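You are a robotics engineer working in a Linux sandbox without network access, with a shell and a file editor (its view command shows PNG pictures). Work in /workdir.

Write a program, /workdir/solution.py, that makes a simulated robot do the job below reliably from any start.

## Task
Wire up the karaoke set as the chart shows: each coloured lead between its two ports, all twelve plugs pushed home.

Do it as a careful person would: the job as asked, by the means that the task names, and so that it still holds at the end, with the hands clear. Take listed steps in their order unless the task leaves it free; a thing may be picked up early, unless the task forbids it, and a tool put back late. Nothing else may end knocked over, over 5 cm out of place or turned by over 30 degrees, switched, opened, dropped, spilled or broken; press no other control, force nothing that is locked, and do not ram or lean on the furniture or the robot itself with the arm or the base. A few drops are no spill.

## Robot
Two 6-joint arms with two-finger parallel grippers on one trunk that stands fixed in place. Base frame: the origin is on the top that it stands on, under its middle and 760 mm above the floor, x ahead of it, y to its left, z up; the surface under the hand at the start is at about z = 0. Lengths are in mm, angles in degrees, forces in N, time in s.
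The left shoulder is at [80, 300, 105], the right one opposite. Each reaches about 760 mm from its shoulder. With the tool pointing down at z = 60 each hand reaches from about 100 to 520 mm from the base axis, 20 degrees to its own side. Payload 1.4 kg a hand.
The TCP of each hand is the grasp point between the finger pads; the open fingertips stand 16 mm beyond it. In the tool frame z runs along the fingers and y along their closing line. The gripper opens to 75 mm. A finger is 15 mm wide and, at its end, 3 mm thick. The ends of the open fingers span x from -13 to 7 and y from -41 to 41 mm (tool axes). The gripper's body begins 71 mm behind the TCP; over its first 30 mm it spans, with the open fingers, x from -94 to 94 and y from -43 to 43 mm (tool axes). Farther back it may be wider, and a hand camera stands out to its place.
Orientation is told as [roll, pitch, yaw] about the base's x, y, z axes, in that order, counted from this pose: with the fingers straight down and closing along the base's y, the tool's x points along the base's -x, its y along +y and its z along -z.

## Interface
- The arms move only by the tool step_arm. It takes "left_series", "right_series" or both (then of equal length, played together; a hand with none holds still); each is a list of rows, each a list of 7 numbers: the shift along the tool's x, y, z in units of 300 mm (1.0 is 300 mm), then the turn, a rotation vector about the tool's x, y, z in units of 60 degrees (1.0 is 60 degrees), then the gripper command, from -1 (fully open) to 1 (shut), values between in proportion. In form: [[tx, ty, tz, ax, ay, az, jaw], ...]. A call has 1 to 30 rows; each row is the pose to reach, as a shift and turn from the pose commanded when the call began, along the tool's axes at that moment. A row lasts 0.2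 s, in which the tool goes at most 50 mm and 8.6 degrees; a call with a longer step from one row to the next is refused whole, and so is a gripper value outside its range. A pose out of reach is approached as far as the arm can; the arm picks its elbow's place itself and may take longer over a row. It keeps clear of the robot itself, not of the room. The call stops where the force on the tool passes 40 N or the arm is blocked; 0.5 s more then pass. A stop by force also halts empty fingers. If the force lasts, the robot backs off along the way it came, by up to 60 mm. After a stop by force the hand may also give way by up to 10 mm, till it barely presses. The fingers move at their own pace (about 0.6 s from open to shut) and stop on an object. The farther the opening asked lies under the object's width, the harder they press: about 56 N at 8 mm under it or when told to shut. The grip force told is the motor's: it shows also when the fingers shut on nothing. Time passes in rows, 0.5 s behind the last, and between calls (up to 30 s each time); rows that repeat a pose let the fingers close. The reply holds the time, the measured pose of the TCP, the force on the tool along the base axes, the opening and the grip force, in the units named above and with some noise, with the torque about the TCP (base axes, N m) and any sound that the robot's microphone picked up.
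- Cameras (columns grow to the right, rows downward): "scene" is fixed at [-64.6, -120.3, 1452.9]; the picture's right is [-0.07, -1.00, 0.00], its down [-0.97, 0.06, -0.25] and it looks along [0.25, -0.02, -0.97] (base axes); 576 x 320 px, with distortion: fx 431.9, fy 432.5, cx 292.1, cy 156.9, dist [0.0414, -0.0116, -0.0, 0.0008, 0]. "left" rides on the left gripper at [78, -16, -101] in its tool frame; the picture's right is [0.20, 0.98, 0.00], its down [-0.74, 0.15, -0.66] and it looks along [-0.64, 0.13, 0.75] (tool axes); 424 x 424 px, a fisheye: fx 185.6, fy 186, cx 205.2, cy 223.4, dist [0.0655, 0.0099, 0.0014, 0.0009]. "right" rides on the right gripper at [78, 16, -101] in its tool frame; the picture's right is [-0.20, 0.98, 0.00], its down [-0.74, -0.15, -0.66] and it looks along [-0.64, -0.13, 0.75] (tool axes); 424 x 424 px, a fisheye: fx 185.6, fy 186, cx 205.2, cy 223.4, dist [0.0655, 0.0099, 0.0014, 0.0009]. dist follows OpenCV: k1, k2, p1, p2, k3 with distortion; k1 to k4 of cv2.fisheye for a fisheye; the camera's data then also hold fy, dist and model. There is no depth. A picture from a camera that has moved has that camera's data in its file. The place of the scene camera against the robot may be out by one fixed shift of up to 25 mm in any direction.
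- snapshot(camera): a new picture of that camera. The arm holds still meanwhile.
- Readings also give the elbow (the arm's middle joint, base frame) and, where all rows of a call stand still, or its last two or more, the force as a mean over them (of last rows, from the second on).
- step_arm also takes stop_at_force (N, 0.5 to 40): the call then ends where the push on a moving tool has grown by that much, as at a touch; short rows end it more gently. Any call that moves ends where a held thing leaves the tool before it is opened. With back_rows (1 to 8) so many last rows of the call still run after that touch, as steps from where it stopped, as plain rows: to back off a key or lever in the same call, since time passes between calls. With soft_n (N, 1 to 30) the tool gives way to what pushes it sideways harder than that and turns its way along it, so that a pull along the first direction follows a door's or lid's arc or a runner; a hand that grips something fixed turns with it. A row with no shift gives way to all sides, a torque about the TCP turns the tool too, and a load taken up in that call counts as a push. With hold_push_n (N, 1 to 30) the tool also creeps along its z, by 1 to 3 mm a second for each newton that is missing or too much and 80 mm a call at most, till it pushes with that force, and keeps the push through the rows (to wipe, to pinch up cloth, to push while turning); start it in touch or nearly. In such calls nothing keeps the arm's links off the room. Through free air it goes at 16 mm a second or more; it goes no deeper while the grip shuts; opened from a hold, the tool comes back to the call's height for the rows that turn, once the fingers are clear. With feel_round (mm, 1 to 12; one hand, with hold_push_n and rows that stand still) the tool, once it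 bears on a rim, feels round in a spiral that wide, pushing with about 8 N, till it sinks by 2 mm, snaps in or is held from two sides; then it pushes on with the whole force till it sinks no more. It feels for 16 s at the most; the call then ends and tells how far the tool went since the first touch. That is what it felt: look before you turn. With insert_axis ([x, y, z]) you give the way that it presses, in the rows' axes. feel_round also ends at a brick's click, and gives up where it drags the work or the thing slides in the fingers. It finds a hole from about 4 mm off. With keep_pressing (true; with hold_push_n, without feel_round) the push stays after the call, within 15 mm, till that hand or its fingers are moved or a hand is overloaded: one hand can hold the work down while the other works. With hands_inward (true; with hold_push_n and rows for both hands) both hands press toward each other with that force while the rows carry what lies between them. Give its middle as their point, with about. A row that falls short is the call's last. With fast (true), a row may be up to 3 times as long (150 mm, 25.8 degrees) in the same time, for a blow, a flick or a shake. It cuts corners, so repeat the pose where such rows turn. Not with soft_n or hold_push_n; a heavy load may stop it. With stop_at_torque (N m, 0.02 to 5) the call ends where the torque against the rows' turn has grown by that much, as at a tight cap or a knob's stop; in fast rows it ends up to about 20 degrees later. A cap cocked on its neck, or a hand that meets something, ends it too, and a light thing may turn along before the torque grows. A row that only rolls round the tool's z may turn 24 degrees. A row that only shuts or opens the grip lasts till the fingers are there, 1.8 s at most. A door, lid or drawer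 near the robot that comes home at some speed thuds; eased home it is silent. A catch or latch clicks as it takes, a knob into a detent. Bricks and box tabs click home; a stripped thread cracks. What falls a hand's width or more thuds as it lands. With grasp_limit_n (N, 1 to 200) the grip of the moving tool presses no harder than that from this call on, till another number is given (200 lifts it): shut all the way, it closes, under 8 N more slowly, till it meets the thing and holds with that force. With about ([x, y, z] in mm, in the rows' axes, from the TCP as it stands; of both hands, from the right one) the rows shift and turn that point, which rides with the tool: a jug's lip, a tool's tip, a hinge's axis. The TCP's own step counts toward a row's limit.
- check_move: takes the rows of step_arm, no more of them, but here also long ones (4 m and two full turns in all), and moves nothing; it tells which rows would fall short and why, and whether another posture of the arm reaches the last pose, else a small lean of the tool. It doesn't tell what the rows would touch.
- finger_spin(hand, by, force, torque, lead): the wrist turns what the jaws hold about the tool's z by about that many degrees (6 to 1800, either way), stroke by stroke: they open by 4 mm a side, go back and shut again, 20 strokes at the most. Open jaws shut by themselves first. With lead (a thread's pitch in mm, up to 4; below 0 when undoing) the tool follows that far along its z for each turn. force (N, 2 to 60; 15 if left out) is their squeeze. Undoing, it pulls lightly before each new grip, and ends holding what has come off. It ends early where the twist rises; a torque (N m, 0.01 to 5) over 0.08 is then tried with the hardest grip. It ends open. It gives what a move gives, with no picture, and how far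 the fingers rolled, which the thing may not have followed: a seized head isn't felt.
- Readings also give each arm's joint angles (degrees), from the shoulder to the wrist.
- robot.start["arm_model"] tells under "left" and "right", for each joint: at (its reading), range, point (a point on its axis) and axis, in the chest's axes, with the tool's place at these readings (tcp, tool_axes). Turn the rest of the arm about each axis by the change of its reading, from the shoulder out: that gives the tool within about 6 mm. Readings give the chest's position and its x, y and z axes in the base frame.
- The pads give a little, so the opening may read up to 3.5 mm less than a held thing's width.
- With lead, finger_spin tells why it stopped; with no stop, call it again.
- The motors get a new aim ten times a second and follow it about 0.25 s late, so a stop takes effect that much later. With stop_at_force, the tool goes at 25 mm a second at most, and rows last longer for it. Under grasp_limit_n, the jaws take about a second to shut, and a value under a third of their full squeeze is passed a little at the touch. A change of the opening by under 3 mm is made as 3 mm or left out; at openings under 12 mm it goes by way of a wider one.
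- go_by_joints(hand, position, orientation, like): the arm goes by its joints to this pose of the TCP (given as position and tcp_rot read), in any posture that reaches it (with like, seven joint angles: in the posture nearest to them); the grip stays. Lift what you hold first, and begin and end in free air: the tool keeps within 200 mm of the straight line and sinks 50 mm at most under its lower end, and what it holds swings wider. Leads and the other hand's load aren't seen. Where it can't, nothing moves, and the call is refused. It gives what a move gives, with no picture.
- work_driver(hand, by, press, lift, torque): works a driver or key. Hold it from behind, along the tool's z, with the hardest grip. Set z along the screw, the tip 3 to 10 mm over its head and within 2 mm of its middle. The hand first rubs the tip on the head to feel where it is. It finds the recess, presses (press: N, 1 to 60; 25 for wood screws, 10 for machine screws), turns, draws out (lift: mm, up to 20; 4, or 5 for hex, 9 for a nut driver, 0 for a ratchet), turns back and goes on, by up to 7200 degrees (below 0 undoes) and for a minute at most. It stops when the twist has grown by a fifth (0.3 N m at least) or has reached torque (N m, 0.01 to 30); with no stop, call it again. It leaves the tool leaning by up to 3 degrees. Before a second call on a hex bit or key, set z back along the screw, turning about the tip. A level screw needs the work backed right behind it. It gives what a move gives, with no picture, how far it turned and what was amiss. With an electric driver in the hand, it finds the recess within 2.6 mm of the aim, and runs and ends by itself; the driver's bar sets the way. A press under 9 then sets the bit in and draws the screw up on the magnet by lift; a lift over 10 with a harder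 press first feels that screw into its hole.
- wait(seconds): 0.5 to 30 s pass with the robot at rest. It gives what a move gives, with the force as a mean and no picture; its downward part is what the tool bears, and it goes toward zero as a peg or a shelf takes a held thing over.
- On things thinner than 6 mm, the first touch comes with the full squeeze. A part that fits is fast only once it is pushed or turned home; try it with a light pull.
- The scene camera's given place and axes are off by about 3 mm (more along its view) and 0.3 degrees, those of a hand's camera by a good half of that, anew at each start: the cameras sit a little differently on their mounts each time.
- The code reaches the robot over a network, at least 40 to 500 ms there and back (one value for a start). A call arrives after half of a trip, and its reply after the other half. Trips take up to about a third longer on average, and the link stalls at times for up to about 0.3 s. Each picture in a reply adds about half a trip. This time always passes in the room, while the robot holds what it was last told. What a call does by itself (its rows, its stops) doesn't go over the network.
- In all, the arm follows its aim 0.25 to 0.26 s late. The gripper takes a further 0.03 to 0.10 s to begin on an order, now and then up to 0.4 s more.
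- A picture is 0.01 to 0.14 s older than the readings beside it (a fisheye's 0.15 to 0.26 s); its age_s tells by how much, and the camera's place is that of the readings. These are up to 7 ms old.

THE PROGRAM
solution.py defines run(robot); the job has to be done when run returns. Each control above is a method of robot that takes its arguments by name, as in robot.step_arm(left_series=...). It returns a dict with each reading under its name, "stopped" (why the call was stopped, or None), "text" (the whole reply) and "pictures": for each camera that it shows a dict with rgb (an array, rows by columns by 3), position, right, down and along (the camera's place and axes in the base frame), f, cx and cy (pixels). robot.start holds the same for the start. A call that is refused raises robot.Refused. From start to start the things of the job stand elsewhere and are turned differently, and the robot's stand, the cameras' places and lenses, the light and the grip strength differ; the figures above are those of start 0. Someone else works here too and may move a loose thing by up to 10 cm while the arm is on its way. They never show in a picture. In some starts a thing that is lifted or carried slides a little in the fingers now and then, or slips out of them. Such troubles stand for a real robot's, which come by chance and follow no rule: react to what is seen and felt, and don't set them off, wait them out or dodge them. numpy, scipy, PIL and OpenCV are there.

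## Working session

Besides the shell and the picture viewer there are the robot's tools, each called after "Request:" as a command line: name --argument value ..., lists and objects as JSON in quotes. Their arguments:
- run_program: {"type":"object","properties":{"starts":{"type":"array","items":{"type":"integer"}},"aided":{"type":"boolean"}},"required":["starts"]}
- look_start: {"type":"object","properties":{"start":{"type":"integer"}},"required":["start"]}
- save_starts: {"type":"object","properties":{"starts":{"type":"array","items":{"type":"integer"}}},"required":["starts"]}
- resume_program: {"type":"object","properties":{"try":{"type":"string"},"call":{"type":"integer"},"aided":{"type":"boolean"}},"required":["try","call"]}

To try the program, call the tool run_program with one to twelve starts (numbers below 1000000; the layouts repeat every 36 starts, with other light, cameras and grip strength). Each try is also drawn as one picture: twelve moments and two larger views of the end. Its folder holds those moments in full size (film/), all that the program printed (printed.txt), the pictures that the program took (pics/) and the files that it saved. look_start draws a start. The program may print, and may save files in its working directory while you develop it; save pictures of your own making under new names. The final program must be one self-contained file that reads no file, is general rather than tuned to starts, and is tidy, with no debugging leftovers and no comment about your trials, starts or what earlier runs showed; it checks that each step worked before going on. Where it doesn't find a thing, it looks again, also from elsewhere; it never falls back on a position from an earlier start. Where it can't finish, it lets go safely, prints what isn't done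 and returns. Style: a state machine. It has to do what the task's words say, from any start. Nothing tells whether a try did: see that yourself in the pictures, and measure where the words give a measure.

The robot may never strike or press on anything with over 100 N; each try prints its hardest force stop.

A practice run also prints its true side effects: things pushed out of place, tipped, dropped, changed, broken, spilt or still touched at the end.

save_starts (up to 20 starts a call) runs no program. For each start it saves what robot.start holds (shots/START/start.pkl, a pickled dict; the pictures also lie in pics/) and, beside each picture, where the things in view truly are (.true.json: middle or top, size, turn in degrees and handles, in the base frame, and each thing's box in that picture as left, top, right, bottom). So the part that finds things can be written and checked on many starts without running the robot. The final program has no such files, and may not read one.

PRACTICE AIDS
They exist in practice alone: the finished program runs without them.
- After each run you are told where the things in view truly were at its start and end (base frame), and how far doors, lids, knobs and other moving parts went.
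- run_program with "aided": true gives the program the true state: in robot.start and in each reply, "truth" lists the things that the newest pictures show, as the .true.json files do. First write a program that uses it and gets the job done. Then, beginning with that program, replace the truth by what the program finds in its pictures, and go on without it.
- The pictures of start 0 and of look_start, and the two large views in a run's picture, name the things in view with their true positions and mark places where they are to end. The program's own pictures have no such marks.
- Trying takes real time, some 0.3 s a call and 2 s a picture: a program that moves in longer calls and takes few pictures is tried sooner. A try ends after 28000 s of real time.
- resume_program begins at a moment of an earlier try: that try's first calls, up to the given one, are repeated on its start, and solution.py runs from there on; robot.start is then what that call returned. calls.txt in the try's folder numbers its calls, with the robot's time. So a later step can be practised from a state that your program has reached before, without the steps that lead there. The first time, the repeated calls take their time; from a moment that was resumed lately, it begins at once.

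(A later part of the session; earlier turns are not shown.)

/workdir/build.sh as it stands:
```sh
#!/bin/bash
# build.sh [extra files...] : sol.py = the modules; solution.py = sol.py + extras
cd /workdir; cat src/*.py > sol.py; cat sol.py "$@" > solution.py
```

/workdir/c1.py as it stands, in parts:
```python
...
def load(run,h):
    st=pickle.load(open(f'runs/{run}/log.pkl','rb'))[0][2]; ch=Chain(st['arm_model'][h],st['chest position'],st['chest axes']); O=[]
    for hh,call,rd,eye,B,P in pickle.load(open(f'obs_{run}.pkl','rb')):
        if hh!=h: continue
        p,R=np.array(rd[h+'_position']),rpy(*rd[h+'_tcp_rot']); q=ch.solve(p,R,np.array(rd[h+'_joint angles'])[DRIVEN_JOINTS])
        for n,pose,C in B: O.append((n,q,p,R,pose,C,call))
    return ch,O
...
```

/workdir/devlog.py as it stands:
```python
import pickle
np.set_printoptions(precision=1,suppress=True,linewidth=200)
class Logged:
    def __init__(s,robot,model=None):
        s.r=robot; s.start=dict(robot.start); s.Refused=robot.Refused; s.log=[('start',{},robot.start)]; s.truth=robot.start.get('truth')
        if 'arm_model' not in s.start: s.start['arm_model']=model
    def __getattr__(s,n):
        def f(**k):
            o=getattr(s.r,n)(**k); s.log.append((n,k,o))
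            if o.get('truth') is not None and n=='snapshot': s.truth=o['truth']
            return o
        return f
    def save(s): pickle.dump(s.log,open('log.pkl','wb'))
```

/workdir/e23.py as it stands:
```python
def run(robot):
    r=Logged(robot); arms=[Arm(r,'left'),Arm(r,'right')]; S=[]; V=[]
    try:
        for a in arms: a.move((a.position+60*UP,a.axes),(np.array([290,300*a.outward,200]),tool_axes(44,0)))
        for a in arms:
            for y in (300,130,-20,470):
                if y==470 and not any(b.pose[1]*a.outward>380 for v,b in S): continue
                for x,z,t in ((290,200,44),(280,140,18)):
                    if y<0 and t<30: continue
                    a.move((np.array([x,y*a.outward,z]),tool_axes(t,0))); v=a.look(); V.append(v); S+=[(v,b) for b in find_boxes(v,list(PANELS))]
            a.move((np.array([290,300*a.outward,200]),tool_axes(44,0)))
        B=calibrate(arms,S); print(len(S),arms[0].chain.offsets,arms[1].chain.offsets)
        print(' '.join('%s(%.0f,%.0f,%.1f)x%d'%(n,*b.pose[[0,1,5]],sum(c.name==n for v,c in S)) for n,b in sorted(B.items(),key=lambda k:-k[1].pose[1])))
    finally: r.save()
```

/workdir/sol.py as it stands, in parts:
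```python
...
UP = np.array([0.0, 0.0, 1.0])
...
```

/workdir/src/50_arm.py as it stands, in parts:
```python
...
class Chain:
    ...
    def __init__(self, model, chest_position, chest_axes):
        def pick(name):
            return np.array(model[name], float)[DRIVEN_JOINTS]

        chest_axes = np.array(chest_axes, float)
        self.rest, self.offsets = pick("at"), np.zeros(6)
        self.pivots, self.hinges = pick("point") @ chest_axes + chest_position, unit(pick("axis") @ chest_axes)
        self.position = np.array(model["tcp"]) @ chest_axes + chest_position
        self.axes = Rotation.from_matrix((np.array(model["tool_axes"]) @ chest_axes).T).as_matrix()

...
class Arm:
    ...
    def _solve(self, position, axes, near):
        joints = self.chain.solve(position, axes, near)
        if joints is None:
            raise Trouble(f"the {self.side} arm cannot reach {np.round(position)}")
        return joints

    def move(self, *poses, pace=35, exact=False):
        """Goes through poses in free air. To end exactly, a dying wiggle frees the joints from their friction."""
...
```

Request:
run_program --starts '[1,3,7]'

```text
start 1: the program crashed; ended at 1 s after 1 calls; force stops 0; side effects: none; picture: runs/029_start1/film.png
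truly, at the start (base frame, mm): blue lead middle [197.0, 109.0, 3.0]; blue plug middle [289.0, -116.0, 8.0], turned -93.0 degrees; blue plug middle [312.0, 323.0, 8.0], turned -93.0 degrees; yellow lead middle [212.0, 96.0, 4.0]; yellow plug middle [296.0, -80.0, 8.0], turned -91.0 degrees; yellow plug middle [303.0, 275.0, 7.0], turned -89.0 degrees; green lead middle [211.0, 103.0, 4.0]; green plug middle [283.0, -34.0, 7.0], turned -91.0 degrees; green plug middle [287.0, 237.0, 8.0], turned -90.0 degrees; purple lead middle [215.0, -392.0, 2.0]; purple plug middle [303.0, -270.0, 6.0], turned -100.0 degrees; purple plug middle [257.0, -536.0, 6.0], turned -100.0 degrees; red lead middle [194.0, -400.0, 2.0]; red plug middle [278.0, -224.0, 6.0], turned -91.0 degrees; red plug middle [271.0, -579.0, 6.0], turned -91.0 degrees; orange lead middle [175.0, -412.0, 3.0]
truly, at the end (base frame, mm): blue lead middle [197.0, 109.0, 3.0]; blue plug middle [289.0, -116.0, 8.0], turned -93.0 degrees; blue plug middle [312.0, 323.0, 8.0], turned -93.0 degrees; yellow lead middle [212.0, 96.0, 4.0]; yellow plug middle [296.0, -80.0, 8.0], turned -91.0 degrees; yellow plug middle [303.0, 275.0, 7.0], turned -89.0 degrees; green lead middle [211.0, 103.0, 4.0]; green plug middle [283.0, -34.0, 7.0], turned -91.0 degrees; green plug middle [287.0, 237.0, 8.0], turned -90.0 degrees; purple lead middle [215.0, -392.0, 2.0]; purple plug middle [303.0, -270.0, 6.0], turned -100.0 degrees; purple plug middle [257.0, -536.0, 6.0], turned -100.0 degrees; red lead middle [194.0, -400.0, 2.0]; red plug middle [278.0, -224.0, 6.0], turned -91.0 degrees; red plug middle [271.0, -579.0, 6.0], turned -91.0 degrees; orange lead middle [175.0, -412.0, 3.0]
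Traceback (most recent call last):
  File "solution.py", line 841, in run
    for a in arms: a.move((a.position+60*UP,a.axes),(np.array([290,300*a.outward,200]),tool_axes(44,0)))
                   ~~~~~~^^^^^^^^^^^^^^^^^^^^^^^^^^^^^^^^^^^^^^^^^^^^^^^^^^^^^^^^^^^^^^^^^^^^^^^^^^^^^^^
  File "solution.py", line 771, in move
    self.follow(aims[1:] + [aims[-1] + wiggle for wiggle in (WIGGLE if exact else WIGGLE[-2:])])
    ~~~~~~~~~~~^^^^^^^^^^^^^^^^^^^^^^^^^^^^^^^^^^^^^^^^^^^^^^^^^^^^^^^^^^^^^^^^^^^^^^^^^^^^^^^^^
  File "solution.py", line 747, in follow
    raise Trouble(f"the {self.side} arm was stopped: {reply['stopped'] or 'out of reach'}")
<run_path>.Trouble: the left arm was stopped: out of reach

start 3: the program crashed; ended at 5 s after 2 calls; force stops 0; side effects: none; picture: runs/029_start3/film.png
truly, at the start (base frame, mm): blue lead middle [159.0, 83.0, 3.0]; blue plug middle [299.0, -116.0, 8.0], turned -80.0 degrees; blue plug middle [223.0, 318.0, 8.0], turned -80.0 degrees; yellow lead middle [202.0, 103.0, 3.0]; yellow plug middle [290.0, -75.0, 8.0], turned -90.0 degrees; yellow plug middle [290.0, 280.0, 8.0], turned -90.0 degrees; green lead middle [175.0, 112.0, 4.0]; green plug middle [253.0, -20.0, 8.0], turned -88.0 degrees; green plug middle [248.0, 246.0, 8.0], turned -90.0 degrees; purple lead middle [181.0, -396.0, 5.0]; purple plug middle [262.0, -271.0, 6.0], turned -98.0 degrees; purple plug middle [232.0, -537.0, 6.0], turned -96.0 degrees; red lead middle [178.0, -411.0, 2.0]; red plug middle [258.0, -241.0, 6.0], turned -95.0 degrees; red plug middle [259.0, -595.0, 6.0], turned -96.0 degrees; orange lead middle [146.0, -413.0, 3.0]
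truly, at the end (base frame, mm): blue lead middle [159.0, 83.0, 3.0]; blue plug middle [299.0, -116.0, 8.0], turned -80.0 degrees; blue plug middle [223.0, 318.0, 8.0], turned -80.0 degrees; yellow lead middle [202.0, 103.0, 3.0]; yellow plug middle [290.0, -75.0, 8.0], turned -90.0 degrees; yellow plug middle [290.0, 280.0, 8.0], turned -90.0 degrees; green lead middle [175.0, 112.0, 4.0]; green plug middle [253.0, -20.0, 8.0], turned -88.0 degrees; green plug middle [248.0, 246.0, 8.0], turned -90.0 degrees; purple lead middle [181.0, -396.0, 5.0]; purple plug middle [262.0, -271.0, 6.0], turned -98.0 degrees; purple plug middle [232.0, -537.0, 6.0], turned -96.0 degrees; red lead middle [178.0, -411.0, 2.0]; red plug middle [258.0, -241.0, 6.0], turned -95.0 degrees; red plug middle [259.0, -595.0, 6.0], turned -96.0 degrees; orange lead middle [146.0, -413.0, 3.0]
Traceback (most recent call last):
  File "solution.py", line 841, in run
    for a in arms: a.move((a.position+60*UP,a.axes),(np.array([290,300*a.outward,200]),tool_axes(44,0)))
                   ~~~~~~^^^^^^^^^^^^^^^^^^^^^^^^^^^^^^^^^^^^^^^^^^^^^^^^^^^^^^^^^^^^^^^^^^^^^^^^^^^^^^^
  File "solution.py", line 771, in move
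    self.follow(aims[1:] + [aims[-1] + wiggle for wiggle in (WIGGLE if exact else WIGGLE[-2:])])
    ~~~~~~~~~~~^^^^^^^^^^^^^^^^^^^^^^^^^^^^^^^^^^^^^^^^^^^^^^^^^^^^^^^^^^^^^^^^^^^^^^^^^^^^^^^^^
  File "solution.py", line 747, in follow
    raise Trouble(f"the {self.side} arm was stopped: {reply['stopped'] or 'out of reach'}")
<run_path>.Trouble: the right arm was stopped: out of reach

start 7: the program crashed; ended at 1 s after 1 calls; force stops 0; side effects: none; picture: runs/029_start7/film.png
truly, at the start (base frame, mm): blue lead middle [199.0, 419.0, 3.0]; blue plug middle [259.0, 193.0, 8.0], turned -94.0 degrees; blue plug middle [323.0, 630.0, 8.0], turned -94.0 degrees; yellow lead middle [191.0, 411.0, 3.0]; yellow plug middle [292.0, 236.0, 8.0], turned -91.0 degrees; yellow plug middle [279.0, 583.0, 8.0], turned -92.0 degrees; green lead middle [276.0, 468.0, 3.0]; green plug middle [326.0, 322.0, 8.0], turned -99.0 degrees; green plug middle [370.0, 589.0, 8.0], turned -99.0 degrees; purple lead middle [201.0, -79.0, 4.0]; purple plug middle [301.0, 27.0, 6.0], turned -111.0 degrees; purple plug middle [227.0, -236.0, 6.0], turned -117.0 degrees; red lead middle [204.0, -102.0, 2.0]; red plug middle [282.0, 75.0, 6.0], turned -90.0 degrees; red plug middle [282.0, -280.0, 6.0], turned -90.0 degrees; orange lead middle [112.0, -124.0, 3.0]
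truly, at the end (base frame, mm): blue lead middle [199.0, 419.0, 3.0]; blue plug middle [259.0, 193.0, 8.0], turned -94.0 degrees; blue plug middle [323.0, 630.0, 8.0], turned -94.0 degrees; yellow lead middle [191.0, 411.0, 3.0]; yellow plug middle [292.0, 236.0, 8.0], turned -91.0 degrees; yellow plug middle [279.0, 583.0, 8.0], turned -92.0 degrees; green lead middle [276.0, 468.0, 3.0]; green plug middle [326.0, 322.0, 8.0], turned -99.0 degrees; green plug middle [370.0, 589.0, 8.0], turned -99.0 degrees; purple lead middle [201.0, -79.0, 4.0]; purple plug middle [301.0, 27.0, 6.0], turned -111.0 degrees; purple plug middle [227.0, -236.0, 6.0], turned -117.0 degrees; red lead middle [204.0, -102.0, 2.0]; red plug middle [282.0, 75.0, 6.0], turned -90.0 degrees; red plug middle [282.0, -280.0, 6.0], turned -90.0 degrees; orange lead middle [112.0, -124.0, 3.0]
Traceback (most recent call last):
  File "solution.py", line 841, in run
    for a in arms: a.move((a.position+60*UP,a.axes),(np.array([290,300*a.outward,200]),tool_axes(44,0)))
                   ~~~~~~^^^^^^^^^^^^^^^^^^^^^^^^^^^^^^^^^^^^^^^^^^^^^^^^^^^^^^^^^^^^^^^^^^^^^^^^^^^^^^^
  File "solution.py", line 771, in move
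    self.follow(aims[1:] + [aims[-1] + wiggle for wiggle in (WIGGLE if exact else WIGGLE[-2:])])
    ~~~~~~~~~~~^^^^^^^^^^^^^^^^^^^^^^^^^^^^^^^^^^^^^^^^^^^^^^^^^^^^^^^^^^^^^^^^^^^^^^^^^^^^^^^^^
  File "solution.py", line 747, in follow
    raise Trouble(f"the {self.side} arm was stopped: {reply['stopped'] or 'out of reach'}")
<run_path>.Trouble: the left arm was stopped: out of reach
```

```bash
cd /workdir && python3 - <<'EOF'
import pickle,numpy as np
for s in (1,3):
    L=pickle.load(open(f'runs/029_start{s}/log.pkl','rb'))
    print(L[0][2]['left_position'],L[0][2]['left_joint angles'],L[0][2]['right_position'],L[0][2]['right_joint angles'])
    print(L[-1][2]['text'][:900]); print(np.round(list(L[-1][1].values())[0],2))
EOF
```

```text
[304.5, 297.1, 133.8] [0.4, 4.1, 0.0, 98.5, 78.1, 89.8, 0.5] [397.1, -297.0, 121.7] [0.4, 25.9, 0.0, 73.6, 81.8, 89.8, 0.4]
clock: 1.0
left_position: [303.4, 297.1, 175.3]
left_tcp_rot: [-0.2, 0.5, 0.0]
left_wrist_force: [-2.8, -0.1, -1.7]
left_moment: [-0.04, -0.02, -0.01]
left_width: 75.0
left_finger_force: 0.2
left_joint angles: [0.5, 4.8, 0.0, 88.2, 87.5, 89.8, 0.5]
left_elbow: [101.9, 300.0, 368.0]
left hand out of reach, approached as far as the arm can: row 2 (row 2: joint 4 at its end (1 is at the shoulder); short by 18.0 mm and 0.0 degrees)
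right_position: [397.2, -296.8, 121.7]
right_tcp_rot: [0.2, 1.4, 0.0]
right_wrist_force: [0.6, 0.4, -1.0]
right_moment: [0.0, -0.04, 0.02]
right_width: 75.0
right_finger_force: 0.2
right_joint angles: [0.4, 25.9, 0.0, 73.6, 81.8, 89.8, 0.4]
right_elbow: [195.0, -298.9, 342.0]
left joints allow a turn about the tool's z of: [120.0, -110.0]
chest position: [0.0, -0.1, 105.1]
chest axes: [[1.0, 0.0, 0.0], [0.0, 1.0, 0.0], [0.0, 0.0, 1.0]]
[[ 0.   -0.   -0.1  -0.   -0.   -0.   -1.  ]
 [ 0.   -0.   -0.2  -0.    0.   -0.   -1.  ]
 [ 0.01  0.   -0.2  -0.   -0.11  0.   -1.  ]
 [ 0.02  0.   -0.21 -0.   -0.21  0.   -1.  ]
 [ 0.02  0.   -0.21 -0.   -0.32  0.   -1.  ]
 [ 0.03  0.   -0.21 -0.   -0.43  0.   -1.  ]
 [ 0.04  0.01 -0.21 -0.   -0.53  0.   -1.  ]
 [ 0.04  0.01 -0.22 -0.   -0.64  0.   -1.  ]
 [ 0.05  0.01 -0.22 -0.   -0.74  0.   -1.  ]
 [ 0.05  0.01 -0.22 -0.   -0.74  0.   -1.  ]
 [ 0.05  0.01 -0.22 -0.   -0.74  0.   -1.  ]]
[304.7, 296.6, 119.1] [0.5, 4.0, 0.0, 101.9, 74.6, 89.7, 0.4] [398.1, -296.9, 122.2] [0.4, 25.8, 0.0, 73.6, 81.6, 89.7, 0.5]
clock: 4.4
left_position: [289.8, 299.9, 201.0]
left_tcp_rot: [0.0, -43.8, -0.1]
left_wrist_force: [1.2, 0.5, 1.2]
left_moment: [-0.01, -0.01, -0.02]
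left_width: 74.9
left_finger_force: 0.1
left_joint angles: [-0.1, -37.4, 0.0, 120.3, 53.3, 89.9, -0.1]
left_elbow: [-80.9, 300.0, 315.1]
right_position: [409.4, -296.2, 147.4]
right_tcp_rot: [0.3, -2.3, -0.1]
right_wrist_force: [-3.8, -0.1, -2.9]
right_moment: [-0.01, -0.33, 0.02]
right_width: 74.9
right_finger_force: 0.0
right_joint angles: [0.4, 26.1, 0.0, 66.9, 84.7, 89.8, 0.5]
right_elbow: [196.0, -299.0, 342.0]
right hand out of reach, approached as far as the arm can: row 2 (row 2: joint 4 at its end (1 is at the shoulder); short by 32.0 mm and 0.0 degrees)
right joints allow a turn about the tool's z of: [120.0, -120.0]
chest position: [-0.0, 0.1, 105.0]
chest axes: [[1.0, 0.0, 0.0], [0.0, 1.0, 0.0], [0.0, 0.0, 1.0]]
[[ 0.    0.   -0.1   0.   -0.   -0.   -1.  ]
 [ 0.    0.   -0.2   0.    0.    0.   -1.  ]
 [ 0.06 -0.   -0.21  0.   -0.11 -0.   -1.  ]
 [ 0.11 -0.   -0.22  0.   -0.21 -0.   -1.  ]
 [ 0.16 -0.   -0.22  0.   -0.32 -0.   -1.  ]
 [ 0.21 -0.01 -0.23  0.   -0.43 -0.   -1.  ]
 [ 0.26 -0.01 -0.24  0.   -0.54 -0.   -1.  ]
 [ 0.31 -0.01 -0.25  0.   -0.64 -0.   -1.  ]
 [ 0.36 -0.01 -0.25  0.   -0.75 -0.   -1.  ]
 [ 0.36 -0.01 -0.25  0.   -0.75 -0.   -1.  ]
 [ 0.36 -0.01 -0.25  0.   -0.75 -0.   -1.  ]]
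```

View /workdir/v/o1.png

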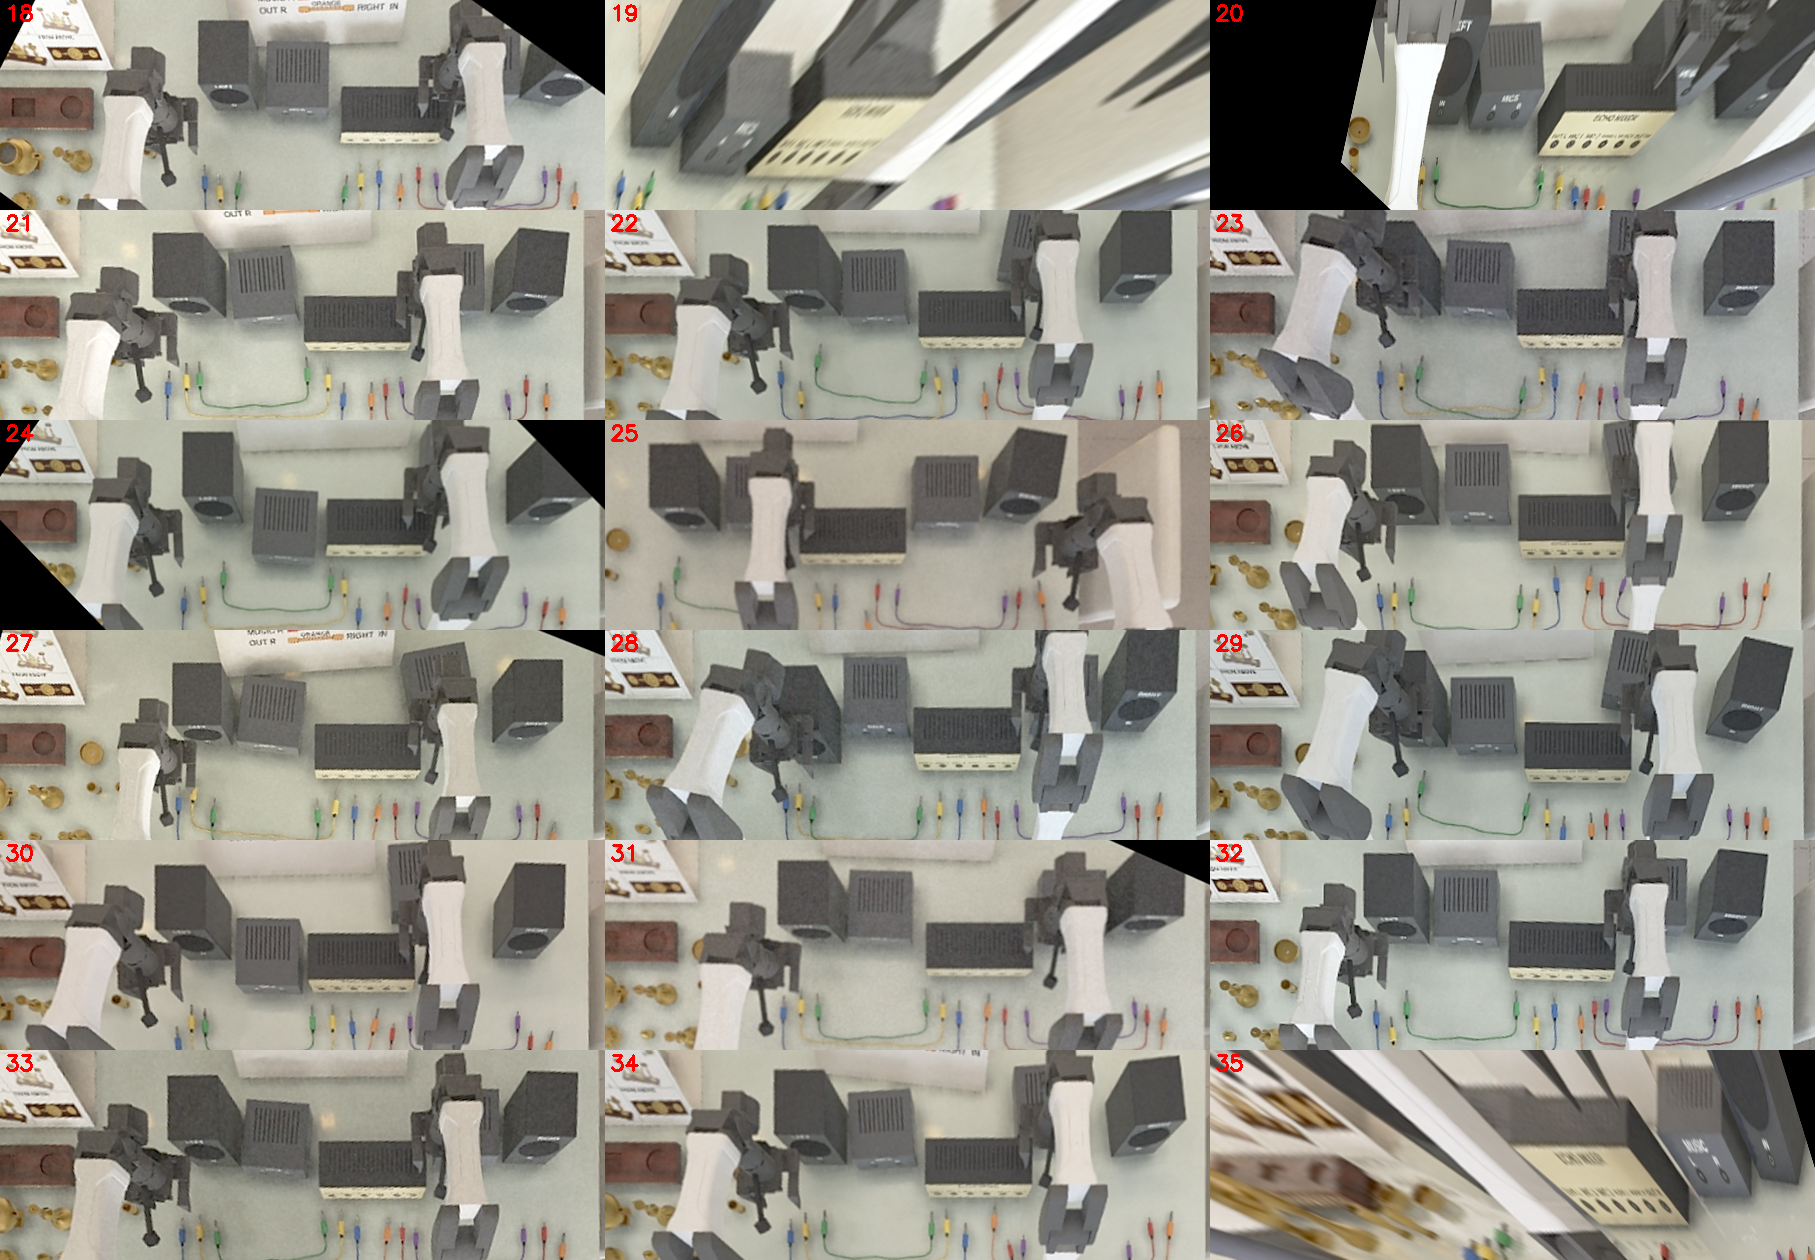

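```bash
cd /workdir && python3 - <<'EOF'
s=open('src/50_arm.py').read()
s=s.replace('self.rest, self.offsets = pick("at"), np.zeros(6)','self.rest, self.limits, self.offsets = pick("at"), pick("range"), np.zeros(6)')
s=s.replace('''        if joints is None:
            raise''','''        if joints is None or np.any(joints < self.chain.limits[:, 0] + 1) or np.any(joints > self.chain.limits[:, 1] - 1):
            raise''')
open('src/50_arm.py','w').write(s)
s=open('e23.py').read()
s=s.replace("a.move((a.position+60*UP,a.axes),(np","a.move((np")
open('e23.py','w').write(s)
EOF
./build.sh devlog.py e23.py
```

```text
(no output)
```

Request:
run_program --starts '[1,3,7,10,16,22,26,27,29,30]'

```text
start 1: the program ran to its end; ended at 62 s after 28 calls; force stops 0; side effects: none; picture: runs/030_start1/film.png
truly, at the start (base frame, mm): blue lead middle [197.0, 109.0, 3.0]; blue plug middle [289.0, -116.0, 8.0], turned -93.0 degrees; blue plug middle [312.0, 323.0, 8.0], turned -93.0 degrees; yellow lead middle [212.0, 96.0, 4.0]; yellow plug middle [296.0, -80.0, 8.0], turned -91.0 degrees; yellow plug middle [303.0, 275.0, 7.0], turned -89.0 degrees; green lead middle [211.0, 103.0, 4.0]; green plug middle [283.0, -34.0, 7.0], turned -91.0 degrees; green plug middle [287.0, 237.0, 8.0], turned -90.0 degrees; purple lead middle [215.0, -392.0, 2.0]; purple plug middle [303.0, -270.0, 6.0], turned -100.0 degrees; purple plug middle [257.0, -536.0, 6.0], turned -100.0 degrees; red lead middle [194.0, -400.0, 2.0]; red plug middle [278.0, -224.0, 6.0], turned -91.0 degrees; red plug middle [271.0, -579.0, 6.0], turned -91.0 degrees; orange lead middle [175.0, -412.0, 3.0]
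truly, at the end (base frame, mm): blue lead middle [197.0, 109.0, 3.0]; blue plug middle [289.0, -116.0, 8.0], turned -93.0 degrees; blue plug middle [312.0, 323.0, 8.0], turned -93.0 degrees; yellow lead middle [212.0, 96.0, 4.0]; yellow plug middle [296.0, -80.0, 8.0], turned -91.0 degrees; yellow plug middle [303.0, 275.0, 7.0], turned -89.0 degrees; green lead middle [211.0, 103.0, 4.0]; green plug middle [283.0, -34.0, 7.0], turned -91.0 degrees; green plug middle [287.0, 237.0, 8.0], turned -90.0 degrees; purple lead middle [215.0, -392.0, 2.0]; purple plug middle [303.0, -270.0, 6.0], turned -100.0 degrees; purple plug middle [257.0, -536.0, 6.0], turned -100.0 degrees; red lead middle [194.0, -400.0, 2.0]; red plug middle [278.0, -224.0, 6.0], turned -91.0 degrees; red plug middle [271.0, -579.0, 6.0], turned -91.0 degrees; orange lead middle [175.0, -412.0, 3.0]
22 [ 1.7  0.2 -0.4 -0.2  1.4  1.1] [-0.9  0.9 -1.4  2.7  0.2 -1.3]
LEFT(440,228,-1.2)x3 MICS(403,73,-1.9)x7 MIXER(351,-150,-0.8)x6 MUSIC(485,-334,4.6)x3 RIGHT(440,-540,-7.8)x3

start 3: the program ran to its end; ended at 76 s after 28 calls; force stops 0; side effects: none; picture: runs/030_start3/film.png
truly, at the start (base frame, mm): blue lead middle [159.0, 83.0, 3.0]; blue plug middle [299.0, -116.0, 8.0], turned -80.0 degrees; blue plug middle [223.0, 318.0, 8.0], turned -80.0 degrees; yellow lead middle [202.0, 103.0, 3.0]; yellow plug middle [290.0, -75.0, 8.0], turned -90.0 degrees; yellow plug middle [290.0, 280.0, 8.0], turned -90.0 degrees; green lead middle [175.0, 112.0, 4.0]; green plug middle [253.0, -20.0, 8.0], turned -88.0 degrees; green plug middle [248.0, 246.0, 8.0], turned -90.0 degrees; purple lead middle [181.0, -396.0, 5.0]; purple plug middle [262.0, -271.0, 6.0],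 turned -98.0 degrees; purple plug middle [232.0, -537.0, 6.0], turned -96.0 degrees; red lead middle [178.0, -411.0, 2.0]; red plug middle [258.0, -241.0, 6.0], turned -95.0 degrees; red plug middle [259.0, -595.0, 6.0], turned -96.0 degrees; orange lead middle [146.0, -413.0, 3.0]
truly, at the end (base frame, mm): blue lead middle [159.0, 83.0, 3.0]; blue plug middle [299.0, -116.0, 8.0], turned -80.0 degrees; blue plug middle [223.0, 318.0, 8.0], turned -80.0 degrees; yellow lead middle [202.0, 103.0, 3.0]; yellow plug middle [290.0, -75.0, 8.0], turned -90.0 degrees; yellow plug middle [290.0, 280.0, 8.0], turned -90.0 degrees; green lead middle [175.0, 112.0, 4.0]; green plug middle [253.0, -20.0, 8.0], turned -88.0 degrees; green plug middle [248.0, 246.0, 8.0], turned -90.0 degrees; purple lead middle [181.0, -396.0, 5.0]; purple plug middle [262.0, -271.0, 6.0], turned -98.0 degrees; purple plug middle [232.0, -537.0, 6.0], turned -96.0 degrees; red lead middle [178.0, -411.0, 2.0]; red plug middle [258.0, -241.0, 6.0], turned -95.0 degrees; red plug middle [259.0, -595.0, 6.0], turned -96.0 degrees; orange lead middle [146.0, -413.0, 3.0]
18 [ 0.9  0.4 -0.6  3.4  1.2  3.1] [-1.   0.3 -0.   4.5 -0.6 -3.7]
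LEFT(425,229,-1.1)x1 MICS(392,72,-0.7)x7 MIXER(342,-154,-0.2)x6 MUSIC(481,-328,2.7)x3 RIGHT(425,-533,-2.0)x1

start 7: the program ran to its end; ended at 64 s after 28 calls; force stops 0; side effects: none; picture: runs/030_start7/film.png
truly, at the start (base frame, mm): blue lead middle [199.0, 419.0, 3.0]; blue plug middle [259.0, 193.0, 8.0], turned -94.0 degrees; blue plug middle [323.0, 630.0, 8.0], turned -94.0 degrees; yellow lead middle [191.0, 411.0, 3.0]; yellow plug middle [292.0, 236.0, 8.0], turned -91.0 degrees; yellow plug middle [279.0, 583.0, 8.0], turned -92.0 degrees; green lead middle [276.0, 468.0, 3.0]; green plug middle [326.0, 322.0, 8.0], turned -99.0 degrees; green plug middle [370.0, 589.0, 8.0], turned -99.0 degrees; purple lead middle [201.0, -79.0, 4.0]; purple plug middle [301.0, 27.0, 6.0], turned -111.0 degrees; purple plug middle [227.0, -236.0, 6.0], turned -117.0 degrees; red lead middle [204.0, -102.0, 2.0]; red plug middle [282.0, 75.0, 6.0], turned -90.0 degrees; red plug middle [282.0, -280.0, 6.0], turned -90.0 degrees; orange lead middle [112.0, -124.0, 3.0]
truly, at the end (base frame, mm): blue lead middle [199.0, 419.0, 3.0]; blue plug middle [259.0, 193.0, 8.0], turned -94.0 degrees; blue plug middle [323.0, 630.0, 8.0], turned -94.0 degrees; yellow lead middle [191.0, 411.0, 3.0]; yellow plug middle [292.0, 236.0, 8.0], turned -91.0 degrees; yellow plug middle [279.0, 583.0, 8.0], turned -92.0 degrees; green lead middle [276.0, 468.0, 3.0]; green plug middle [326.0, 322.0, 8.0], turned -99.0 degrees; green plug middle [370.0, 589.0, 8.0], turned -99.0 degrees; purple lead middle [201.0, -79.0, 4.0]; purple plug middle [301.0, 27.0, 6.0], turned -111.0 degrees; purple plug middle [227.0, -236.0, 6.0], turned -117.0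 degrees; red lead middle [204.0, -102.0, 2.0]; red plug middle [282.0, 75.0, 6.0], turned -90.0 degrees; red plug middle [282.0, -280.0, 6.0], turned -90.0 degrees; orange lead middle [112.0, -124.0, 3.0]
22 [-2.5  0.8 -1.5  1.4 -3.4  2.2] [ 0.6  0.2 -1.1 -3.4  0.6 -1.4]
LEFT(435,536,0.2)x3 MICS(438,376,1.1)x4 MIXER(354,154,0.7)x6 MUSIC(513,-3,14.9)x5 RIGHT(466,-230,-1.3)x4

start 10: the program ran to its end; ended at 67 s after 28 calls; force stops 0; side effects: none; picture: runs/030_start10/film.png
truly, at the start (base frame, mm): blue lead middle [177.0, 106.0, 3.0]; blue plug middle [272.0, -118.0, 8.0], turned -92.0 degrees; blue plug middle [290.0, 322.0, 8.0], turned -92.0 degrees; yellow lead middle [206.0, 99.0, 3.0]; yellow plug middle [289.0, -81.0, 8.0], turned -92.0 degrees; yellow plug middle [300.0, 274.0, 8.0], turned -92.0 degrees; green lead middle [215.0, 108.0, 3.0]; green plug middle [282.0, -30.0, 8.0], turned -93.0 degrees; green plug middle [296.0, 239.0, 8.0], turned -93.0 degrees; purple lead middle [202.0, -382.0, 2.0]; purple plug middle [297.0, -267.0, 6.0], turned -104.0 degrees; purple plug middle [234.0, -530.0, 6.0], turned -104.0 degrees; red lead middle [175.0, -402.0, 2.0]; red plug middle [249.0, -220.0, 6.0], turned -87.0 degrees; red plug middle [267.0, -575.0, 6.0], turned -88.0 degrees; orange lead middle [164.0, -392.0, 3.0]
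truly, at the end (base frame, mm): blue lead middle [177.0, 106.0, 3.0]; blue plug middle [272.0, -118.0, 8.0], turned -92.0 degrees; blue plug middle [290.0, 322.0, 8.0], turned -92.0 degrees; yellow lead middle [206.0, 99.0, 3.0]; yellow plug middle [289.0, -81.0, 8.0], turned -92.0 degrees; yellow plug middle [300.0, 274.0, 8.0], turned -92.0 degrees; green lead middle [215.0, 108.0, 3.0]; green plug middle [282.0, -30.0, 8.0], turned -93.0 degrees; green plug middle [296.0, 239.0, 8.0], turned -93.0 degrees; purple lead middle [202.0, -382.0, 2.0]; purple plug middle [297.0, -267.0, 6.0], turned -104.0 degrees; purple plug middle [234.0, -530.0, 6.0], turned -104.0 degrees; red lead middle [175.0, -402.0, 2.0]; red plug middle [249.0, -220.0, 6.0], turned -87.0 degrees; red plug middle [267.0, -575.0, 6.0], turned -88.0 degrees; orange lead middle [164.0, -392.0, 3.0]
24 [ 0.1  0.4 -0.8  1.2  0.   1.9] [ 0.   0.2 -0.7  0.6  0.2 -1.4]
LEFT(436,232,-0.5)x3 MICS(414,77,-3.3)x7 MIXER(347,-151,1.5)x6 MUSIC(481,-302,-0.4)x4 RIGHT(445,-523,-2.1)x4

start 16: the program ran to its end; ended at 67 s after 28 calls; force stops 0; side effects: none; picture: runs/030_start16/film.png
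truly, at the start (base frame, mm): blue lead middle [193.0, 415.0, 3.0]; blue plug middle [299.0, 194.0, 8.0], turned -90.0 degrees; blue plug middle [298.0, 634.0, 8.0], turned -90.0 degrees; yellow lead middle [161.0, 415.0, 4.0]; yellow plug middle [249.0, 231.0, 8.0], turned -95.0 degrees; yellow plug middle [245.0, 585.0, 8.0], turned -96.0 degrees; green lead middle [224.0, 398.0, 3.0]; green plug middle [302.0, 265.0, 8.0], turned -88.0 degrees; green plug middle [294.0, 535.0, 8.0], turned -88.0 degrees; purple lead middle [194.0, 40.0, 3.0]; purple plug middle [286.0, 158.0, 6.0], turned -102.0 degrees; purple plug middle [230.0, -105.0, 7.0], turned -102.0 degrees; red lead middle [191.0, -94.0, 2.0]; red plug middle [295.0, 71.0, 6.0], turned -98.0 degrees; red plug middle [248.0, -281.0, 6.0], turned -98.0 degrees; orange lead middle [128.0, -139.0, 3.0]
truly, at the end (base frame, mm): blue lead middle [193.0, 415.0, 3.0]; blue plug middle [299.0, 194.0, 8.0], turned -90.0 degrees; blue plug middle [298.0, 634.0, 8.0], turned -90.0 degrees; yellow lead middle [161.0, 415.0, 4.0]; yellow plug middle [249.0, 231.0, 8.0], turned -95.0 degrees; yellow plug middle [245.0, 585.0, 8.0], turned -96.0 degrees; green lead middle [224.0, 398.0, 3.0]; green plug middle [302.0, 265.0, 8.0], turned -88.0 degrees; green plug middle [294.0, 535.0, 8.0], turned -88.0 degrees; purple lead middle [194.0, 40.0, 3.0]; purple plug middle [286.0, 158.0, 6.0], turned -102.0 degrees; red plug middle [295.0, 71.0, 6.0], turned -98.0 degrees; red plug middle [248.0, -281.0, 6.0], turned -98.0 degrees; orange lead middle [128.0, -139.0, 3.0]; orange plug middle [285.0, -325.0, 8.0], turned -75.0 degrees; microphone receiver middle [452.0, 378.0, 37.0], turned -88.0 degrees
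23 [ 0.2  0.4 -0.6  1.4  0.7 -0.5] [ 0.1  0.1  0.2  1.1  0.4 -2.5]
LEFT(429,533,-0.8)x2 MICS(364,373,2.4)x5 MIXER(350,149,0.2)x6 MUSIC(436,-78,4.4)x7 RIGHT(448,-229,-7.3)x3

start 22: the program ran to its end; ended at 65 s after 28 calls; force stops 0; side effects: none; picture: runs/030_start22/film.png
truly, at the start (base frame, mm): blue lead middle [192.0, 110.0, 3.0]; blue plug middle [298.0, -108.0, 8.0], turned -88.0 degrees; blue plug middle [291.0, 332.0, 8.0], turned -89.0 degrees; yellow lead middle [168.0, 99.0, 4.0]; yellow plug middle [275.0, -63.0, 8.0], turned -81.0 degrees; yellow plug middle [240.0, 282.0, 8.0], turned -85.0 degrees; green lead middle [240.0, 115.0, 3.0]; green plug middle [292.0, -29.0, 8.0], turned -99.0 degrees; green plug middle [333.0, 238.0, 8.0], turned -99.0 degrees; purple lead middle [193.0, -399.0, 5.0]; purple plug middle [280.0, -263.0, 6.0], turned -86.0 degrees; purple plug middle [237.0, -527.0, 6.0], turned -84.0 degrees; red lead middle [193.0, -385.0, 2.0]; red plug middle [294.0, -221.0, 6.0], turned -98.0 degrees; red plug middle [246.0, -573.0, 6.0], turned -98.0 degrees; orange lead middle [147.0, -408.0, 3.0]
truly, at the end (base frame, mm): blue lead middle [192.0, 110.0, 3.0]; blue plug middle [298.0, -108.0, 8.0], turned -88.0 degrees; blue plug middle [291.0, 332.0, 8.0], turned -89.0 degrees; yellow lead middle [168.0, 99.0, 4.0]; yellow plug middle [275.0, -63.0, 8.0], turned -81.0 degrees; yellow plug middle [240.0, 282.0, 8.0], turned -85.0 degrees; green lead middle [240.0, 115.0, 3.0]; green plug middle [292.0, -29.0, 8.0], turned -99.0 degrees; green plug middle [333.0, 238.0, 8.0], turned -99.0 degrees; purple lead middle [193.0, -399.0, 5.0]; purple plug middle [280.0, -263.0, 6.0], turned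 -86.0 degrees; purple plug middle [237.0, -527.0, 6.0], turned -84.0 degrees; red lead middle [193.0, -385.0, 2.0]; red plug middle [294.0, -221.0, 6.0], turned -98.0 degrees; red plug middle [246.0, -573.0, 6.0], turned -98.0 degrees; orange lead middle [147.0, -408.0, 3.0]
17 [ 2.3  0.  -0.4 -0.1 -0.1  1.6] [-2.8 -0.1  0.5  4.4  1.   0.2]
LEFT(438,212,-3.7)x1 MICS(405,61,-1.8)x7 MIXER(339,-146,-2.9)x6 MUSIC(479,-309,-14.7)x1 RIGHT(428,-545,-2.8)x2

start 26: the program ran to its end; ended at 54 s after 24 calls; force stops 0; side effects: none; picture: runs/030_start26/film.png
truly, at the start (base frame, mm): blue lead middle [176.0, 98.0, 3.0]; blue plug middle [300.0, -111.0, 8.0], turned -85.0 degrees; blue plug middle [258.0, 327.0, 8.0], turned -85.0 degrees; yellow lead middle [157.0, 118.0, 4.0]; yellow plug middle [246.0, -62.0, 8.0], turned -97.0 degrees; yellow plug middle [260.0, 290.0, 7.0], turned -91.0 degrees; green lead middle [191.0, 117.0, 3.0]; green plug middle [256.0, -22.0, 8.0], turned -93.0 degrees; green plug middle [272.0, 247.0, 8.0], turned -94.0 degrees; purple lead middle [197.0, -386.0, 4.0]; purple plug middle [290.0, -277.0, 6.0], turned -107.0 degrees; purple plug middle [246.0, -523.0, 7.0], turned -95.0 degrees; red lead middle [202.0, -403.0, 2.0]; red plug middle [282.0, -225.0, 6.0], turned -90.0 degrees; red plug middle [282.0, -580.0, 6.0], turned -90.0 degrees; orange lead middle [191.0, -395.0, 3.0]
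truly, at the end (base frame, mm): blue lead middle [176.0, 98.0, 3.0]; blue plug middle [300.0, -111.0, 8.0], turned -85.0 degrees; blue plug middle [258.0, 327.0, 8.0], turned -85.0 degrees; yellow lead middle [157.0, 118.0, 4.0]; yellow plug middle [246.0, -62.0, 8.0], turned -97.0 degrees; yellow plug middle [260.0, 290.0, 7.0], turned -91.0 degrees; green lead middle [191.0, 117.0, 3.0]; green plug middle [256.0, -22.0, 8.0], turned -93.0 degrees; green plug middle [272.0, 247.0, 8.0], turned -94.0 degrees; purple lead middle [197.0, -386.0, 4.0]; purple plug middle [290.0, -277.0, 6.0], turned -107.0 degrees; purple plug middle [246.0, -523.0, 7.0], turned -95.0 degrees; red lead middle [202.0, -403.0, 2.0]; red plug middle [282.0, -225.0, 6.0], turned -90.0 degrees; red plug middle [282.0, -580.0, 6.0], turned -90.0 degrees; orange lead middle [191.0, -395.0, 3.0]
16 [ 1.3 -0.2 -0.3  2.4  2.5 -1.8] [-1.4 -0.1  0.8  4.7 -0.8  2.2]
LEFT(427,232,-1.7)x2 MICS(423,72,-1.2)x7 MIXER(340,-152,-0.8)x5 MUSIC(482,-330,10.6)x2

start 27: the program ran to its end; ended at 64 s after 28 calls; force stops 0; side effects: none; picture: runs/030_start27/film.png
truly, at the start (base frame, mm): blue lead middle [191.0, 100.0, 3.0]; blue plug middle [281.0, -124.0, 8.0], turned -93.0 degrees; blue plug middle [302.0, 315.0, 8.0], turned -92.0 degrees; yellow lead middle [225.0, 109.0, 3.0]; yellow plug middle [296.0, -76.0, 8.0], turned -95.0 degrees; yellow plug middle [329.0, 278.0, 8.0], turned -95.0 degrees; green lead middle [196.0, 101.0, 4.0]; green plug middle [272.0, -31.0, 8.0], turned -89.0 degrees; green plug middle [272.0, 228.0, 8.0], turned -95.0 degrees; purple lead middle [210.0, -407.0, 4.0]; purple plug middle [285.0, -280.0, 6.0], turned -95.0 degrees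; purple plug middle [277.0, -533.0, 6.0], turned -85.0 degrees; red lead middle [203.0, -402.0, 3.0]; red plug middle [282.0, -225.0, 6.0], turned -89.0 degrees; red plug middle [280.0, -580.0, 6.0], turned -91.0 degrees; orange lead middle [148.0, -384.0, 3.0]
truly, at the end (base frame, mm): blue lead middle [191.0, 100.0, 3.0]; blue plug middle [281.0, -124.0, 8.0], turned -93.0 degrees; blue plug middle [302.0, 315.0, 8.0], turned -92.0 degrees; yellow lead middle [225.0, 109.0, 3.0]; yellow plug middle [296.0, -76.0, 8.0], turned -95.0 degrees; yellow plug middle [329.0, 278.0, 8.0], turned -95.0 degrees; green lead middle [196.0, 101.0, 4.0]; green plug middle [272.0, -31.0, 8.0], turned -89.0 degrees; green plug middle [272.0, 228.0, 8.0], turned -95.0 degrees; purple lead middle [210.0, -407.0, 4.0]; purple plug middle [285.0, -280.0, 6.0], turned -95.0 degrees; purple plug middle [277.0, -533.0, 6.0], turned -85.0 degrees; red lead middle [203.0, -402.0, 3.0]; red plug middle [282.0, -225.0, 6.0], turned -89.0 degrees; red plug middle [280.0, -580.0, 6.0], turned -91.0 degrees; orange lead middle [148.0, -384.0, 3.0]
22 [-0.   0.9 -1.2  1.8  0.2 -2.1] [ 0.7  0.1 -0.6 -0.3  0.8  3.2]
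LEFT(439,236,-0.1)x3 MICS(424,90,-6.5)x8 MIXER(360,-149,0.1)x6 MUSIC(504,-337,11.8)x3 RIGHT(453,-519,0.3)x2

start 29: the program ran to its end; ended at 65 s after 28 calls; force stops 0; side effects: none; picture: runs/030_start29/film.png
truly, at the start (base frame, mm): blue lead middle [142.0, 117.0, 3.0]; blue plug middle [228.0, -111.0, 8.0], turned -94.0 degrees; blue plug middle [262.0, 328.0, 8.0], turned -94.0 degrees; yellow lead middle [185.0, 108.0, 3.0]; yellow plug middle [271.0, -70.0, 8.0], turned -91.0 degrees; yellow plug middle [275.0, 285.0, 8.0], turned -91.0 degrees; green lead middle [244.0, 128.0, 3.0]; green plug middle [288.0, -19.0, 8.0], turned -102.0 degrees; green plug middle [344.0, 245.0, 8.0], turned -102.0 degrees; purple lead middle [194.0, -398.0, 2.0]; purple plug middle [254.0, -260.0, 6.0], turned -87.0 degrees; purple plug middle [266.0, -530.0, 6.0], turned -87.0 degrees; red lead middle [177.0, -398.0, 2.0]; red plug middle [256.0, -220.0, 6.0], turned -90.0 degrees; red plug middle [258.0, -575.0, 6.0], turned -90.0 degrees; orange lead middle [141.0, -404.0, 3.0]
truly, at the end (base frame, mm): blue lead middle [142.0, 117.0, 3.0]; blue plug middle [228.0, -111.0, 8.0], turned -94.0 degrees; blue plug middle [262.0, 328.0, 8.0], turned -94.0 degrees; yellow lead middle [185.0, 108.0, 3.0]; yellow plug middle [271.0, -70.0, 8.0], turned -91.0 degrees; yellow plug middle [275.0, 285.0, 8.0], turned -91.0 degrees; green lead middle [244.0, 128.0, 3.0]; green plug middle [288.0, -19.0, 8.0], turned -102.0 degrees; green plug middle [344.0, 245.0, 8.0], turned -102.0 degrees; purple lead middle [194.0, -398.0, 2.0]; purple plug middle [254.0, -260.0, 6.0], turned -87.0 degrees; purple plug middle [266.0, -530.0, 6.0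], turned -87.0 degrees; red lead middle [177.0, -398.0, 2.0]; red plug middle [256.0, -220.0, 6.0], turned -90.0 degrees; red plug middle [258.0, -575.0, 6.0], turned -90.0 degrees; orange lead middle [141.0, -404.0, 3.0]
23 [-0.   0.2 -0.9 -3.4  1.3 -2. ] [-0.1  0.3 -1.3 -4.3 -1.2 -0.4]
LEFT(455,238,-0.1)x2 MICS(437,83,0.9)x8 MIXER(368,-143,-0.6)x7 MUSIC(541,-275,-11.4)x2 RIGHT(479,-518,-12.9)x4

start 30: the program ran to its end; ended at 67 s after 28 calls; force stops 0; side effects: none; picture: runs/030_start30/film.png
truly, at the start (base frame, mm): blue lead middle [153.0, 86.0, 3.0]; blue plug middle [276.0, -124.0, 8.0], turned -85.0 degrees; blue plug middle [235.0, 314.0, 8.0], turned -85.0 degrees; yellow lead middle [202.0, 103.0, 3.0]; yellow plug middle [290.0, -75.0, 8.0], turned -90.0 degrees; yellow plug middle [290.0, 280.0, 8.0], turned -90.0 degrees; green lead middle [210.0, 109.0, 3.0]; green plug middle [288.0, -24.0, 8.0], turned -88.0 degrees; green plug middle [280.0, 246.0, 8.0], turned -88.0 degrees; purple lead middle [216.0, -405.0, 2.0]; purple plug middle [282.0, -270.0, 6.0], turned -90.0 degrees; purple plug middle [282.0, -540.0, 6.0], turned -90.0 degrees; red lead middle [158.0, -391.0, 3.0]; red plug middle [253.0, -225.0, 6.0], turned -97.0 degrees; red plug middle [232.0, -573.0, 6.0], turned -95.0 degrees; orange lead middle [165.0, -378.0, 3.0]
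truly, at the end (base frame, mm): blue lead middle [153.0, 86.0, 3.0]; blue plug middle [276.0, -124.0, 8.0], turned -85.0 degrees; blue plug middle [235.0, 314.0, 8.0], turned -85.0 degrees; yellow lead middle [202.0, 103.0, 3.0]; yellow plug middle [290.0, -75.0, 8.0], turned -90.0 degrees; yellow plug middle [290.0, 280.0, 8.0], turned -90.0 degrees; green lead middle [210.0, 109.0, 3.0]; green plug middle [288.0, -24.0, 8.0], turned -88.0 degrees; green plug middle [280.0, 246.0, 8.0], turned -88.0 degrees; purple lead middle [216.0, -405.0, 2.0]; purple plug middle [282.0, -270.0, 6.0], turned -90.0 degrees; purple plug middle [282.0, -540.0, 6.0], turned -90.0 degrees; red lead middle [158.0, -391.0, 3.0]; red plug middle [253.0, -225.0, 6.0], turned -97.0 degrees; red plug middle [232.0, -573.0, 6.0], turned -95.0 degrees; orange lead middle [165.0, -378.0, 3.0]
23 [-1.   1.  -0.3  4.2  3.9  4.4] [ 2.3  0.6 -1.3  0.2 -0.  -1.2]
LEFT(423,248,1.9)x3 MICS(344,86,1.0)x8 MIXER(358,-139,2.3)x6 MUSIC(536,-281,6.8)x3 RIGHT(456,-517,0.6)x3
```

```bash
cd /workdir && python3 - <<'EOF'
import pickle,glob
S={}
for f in sorted(glob.glob('runs/0[012]*/log.pkl')):
    for n,a,o in pickle.load(open(f,'rb')):
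        for t in o.get('truth') or []:
            if 'plug' not in t['name'] and 'lead' not in t['name']: S.setdefault((f.split('_')[1].split('/')[0],t['name']),t)
for k,t in S.items():
    if k[0] in('start9','start18','start25') and t['centre'][0]>350 and t['centre'][1]<560: print(k[0],{a:b for a,b in t.items() if a not in('box',)})
EOF
```

```text
(no output)
```

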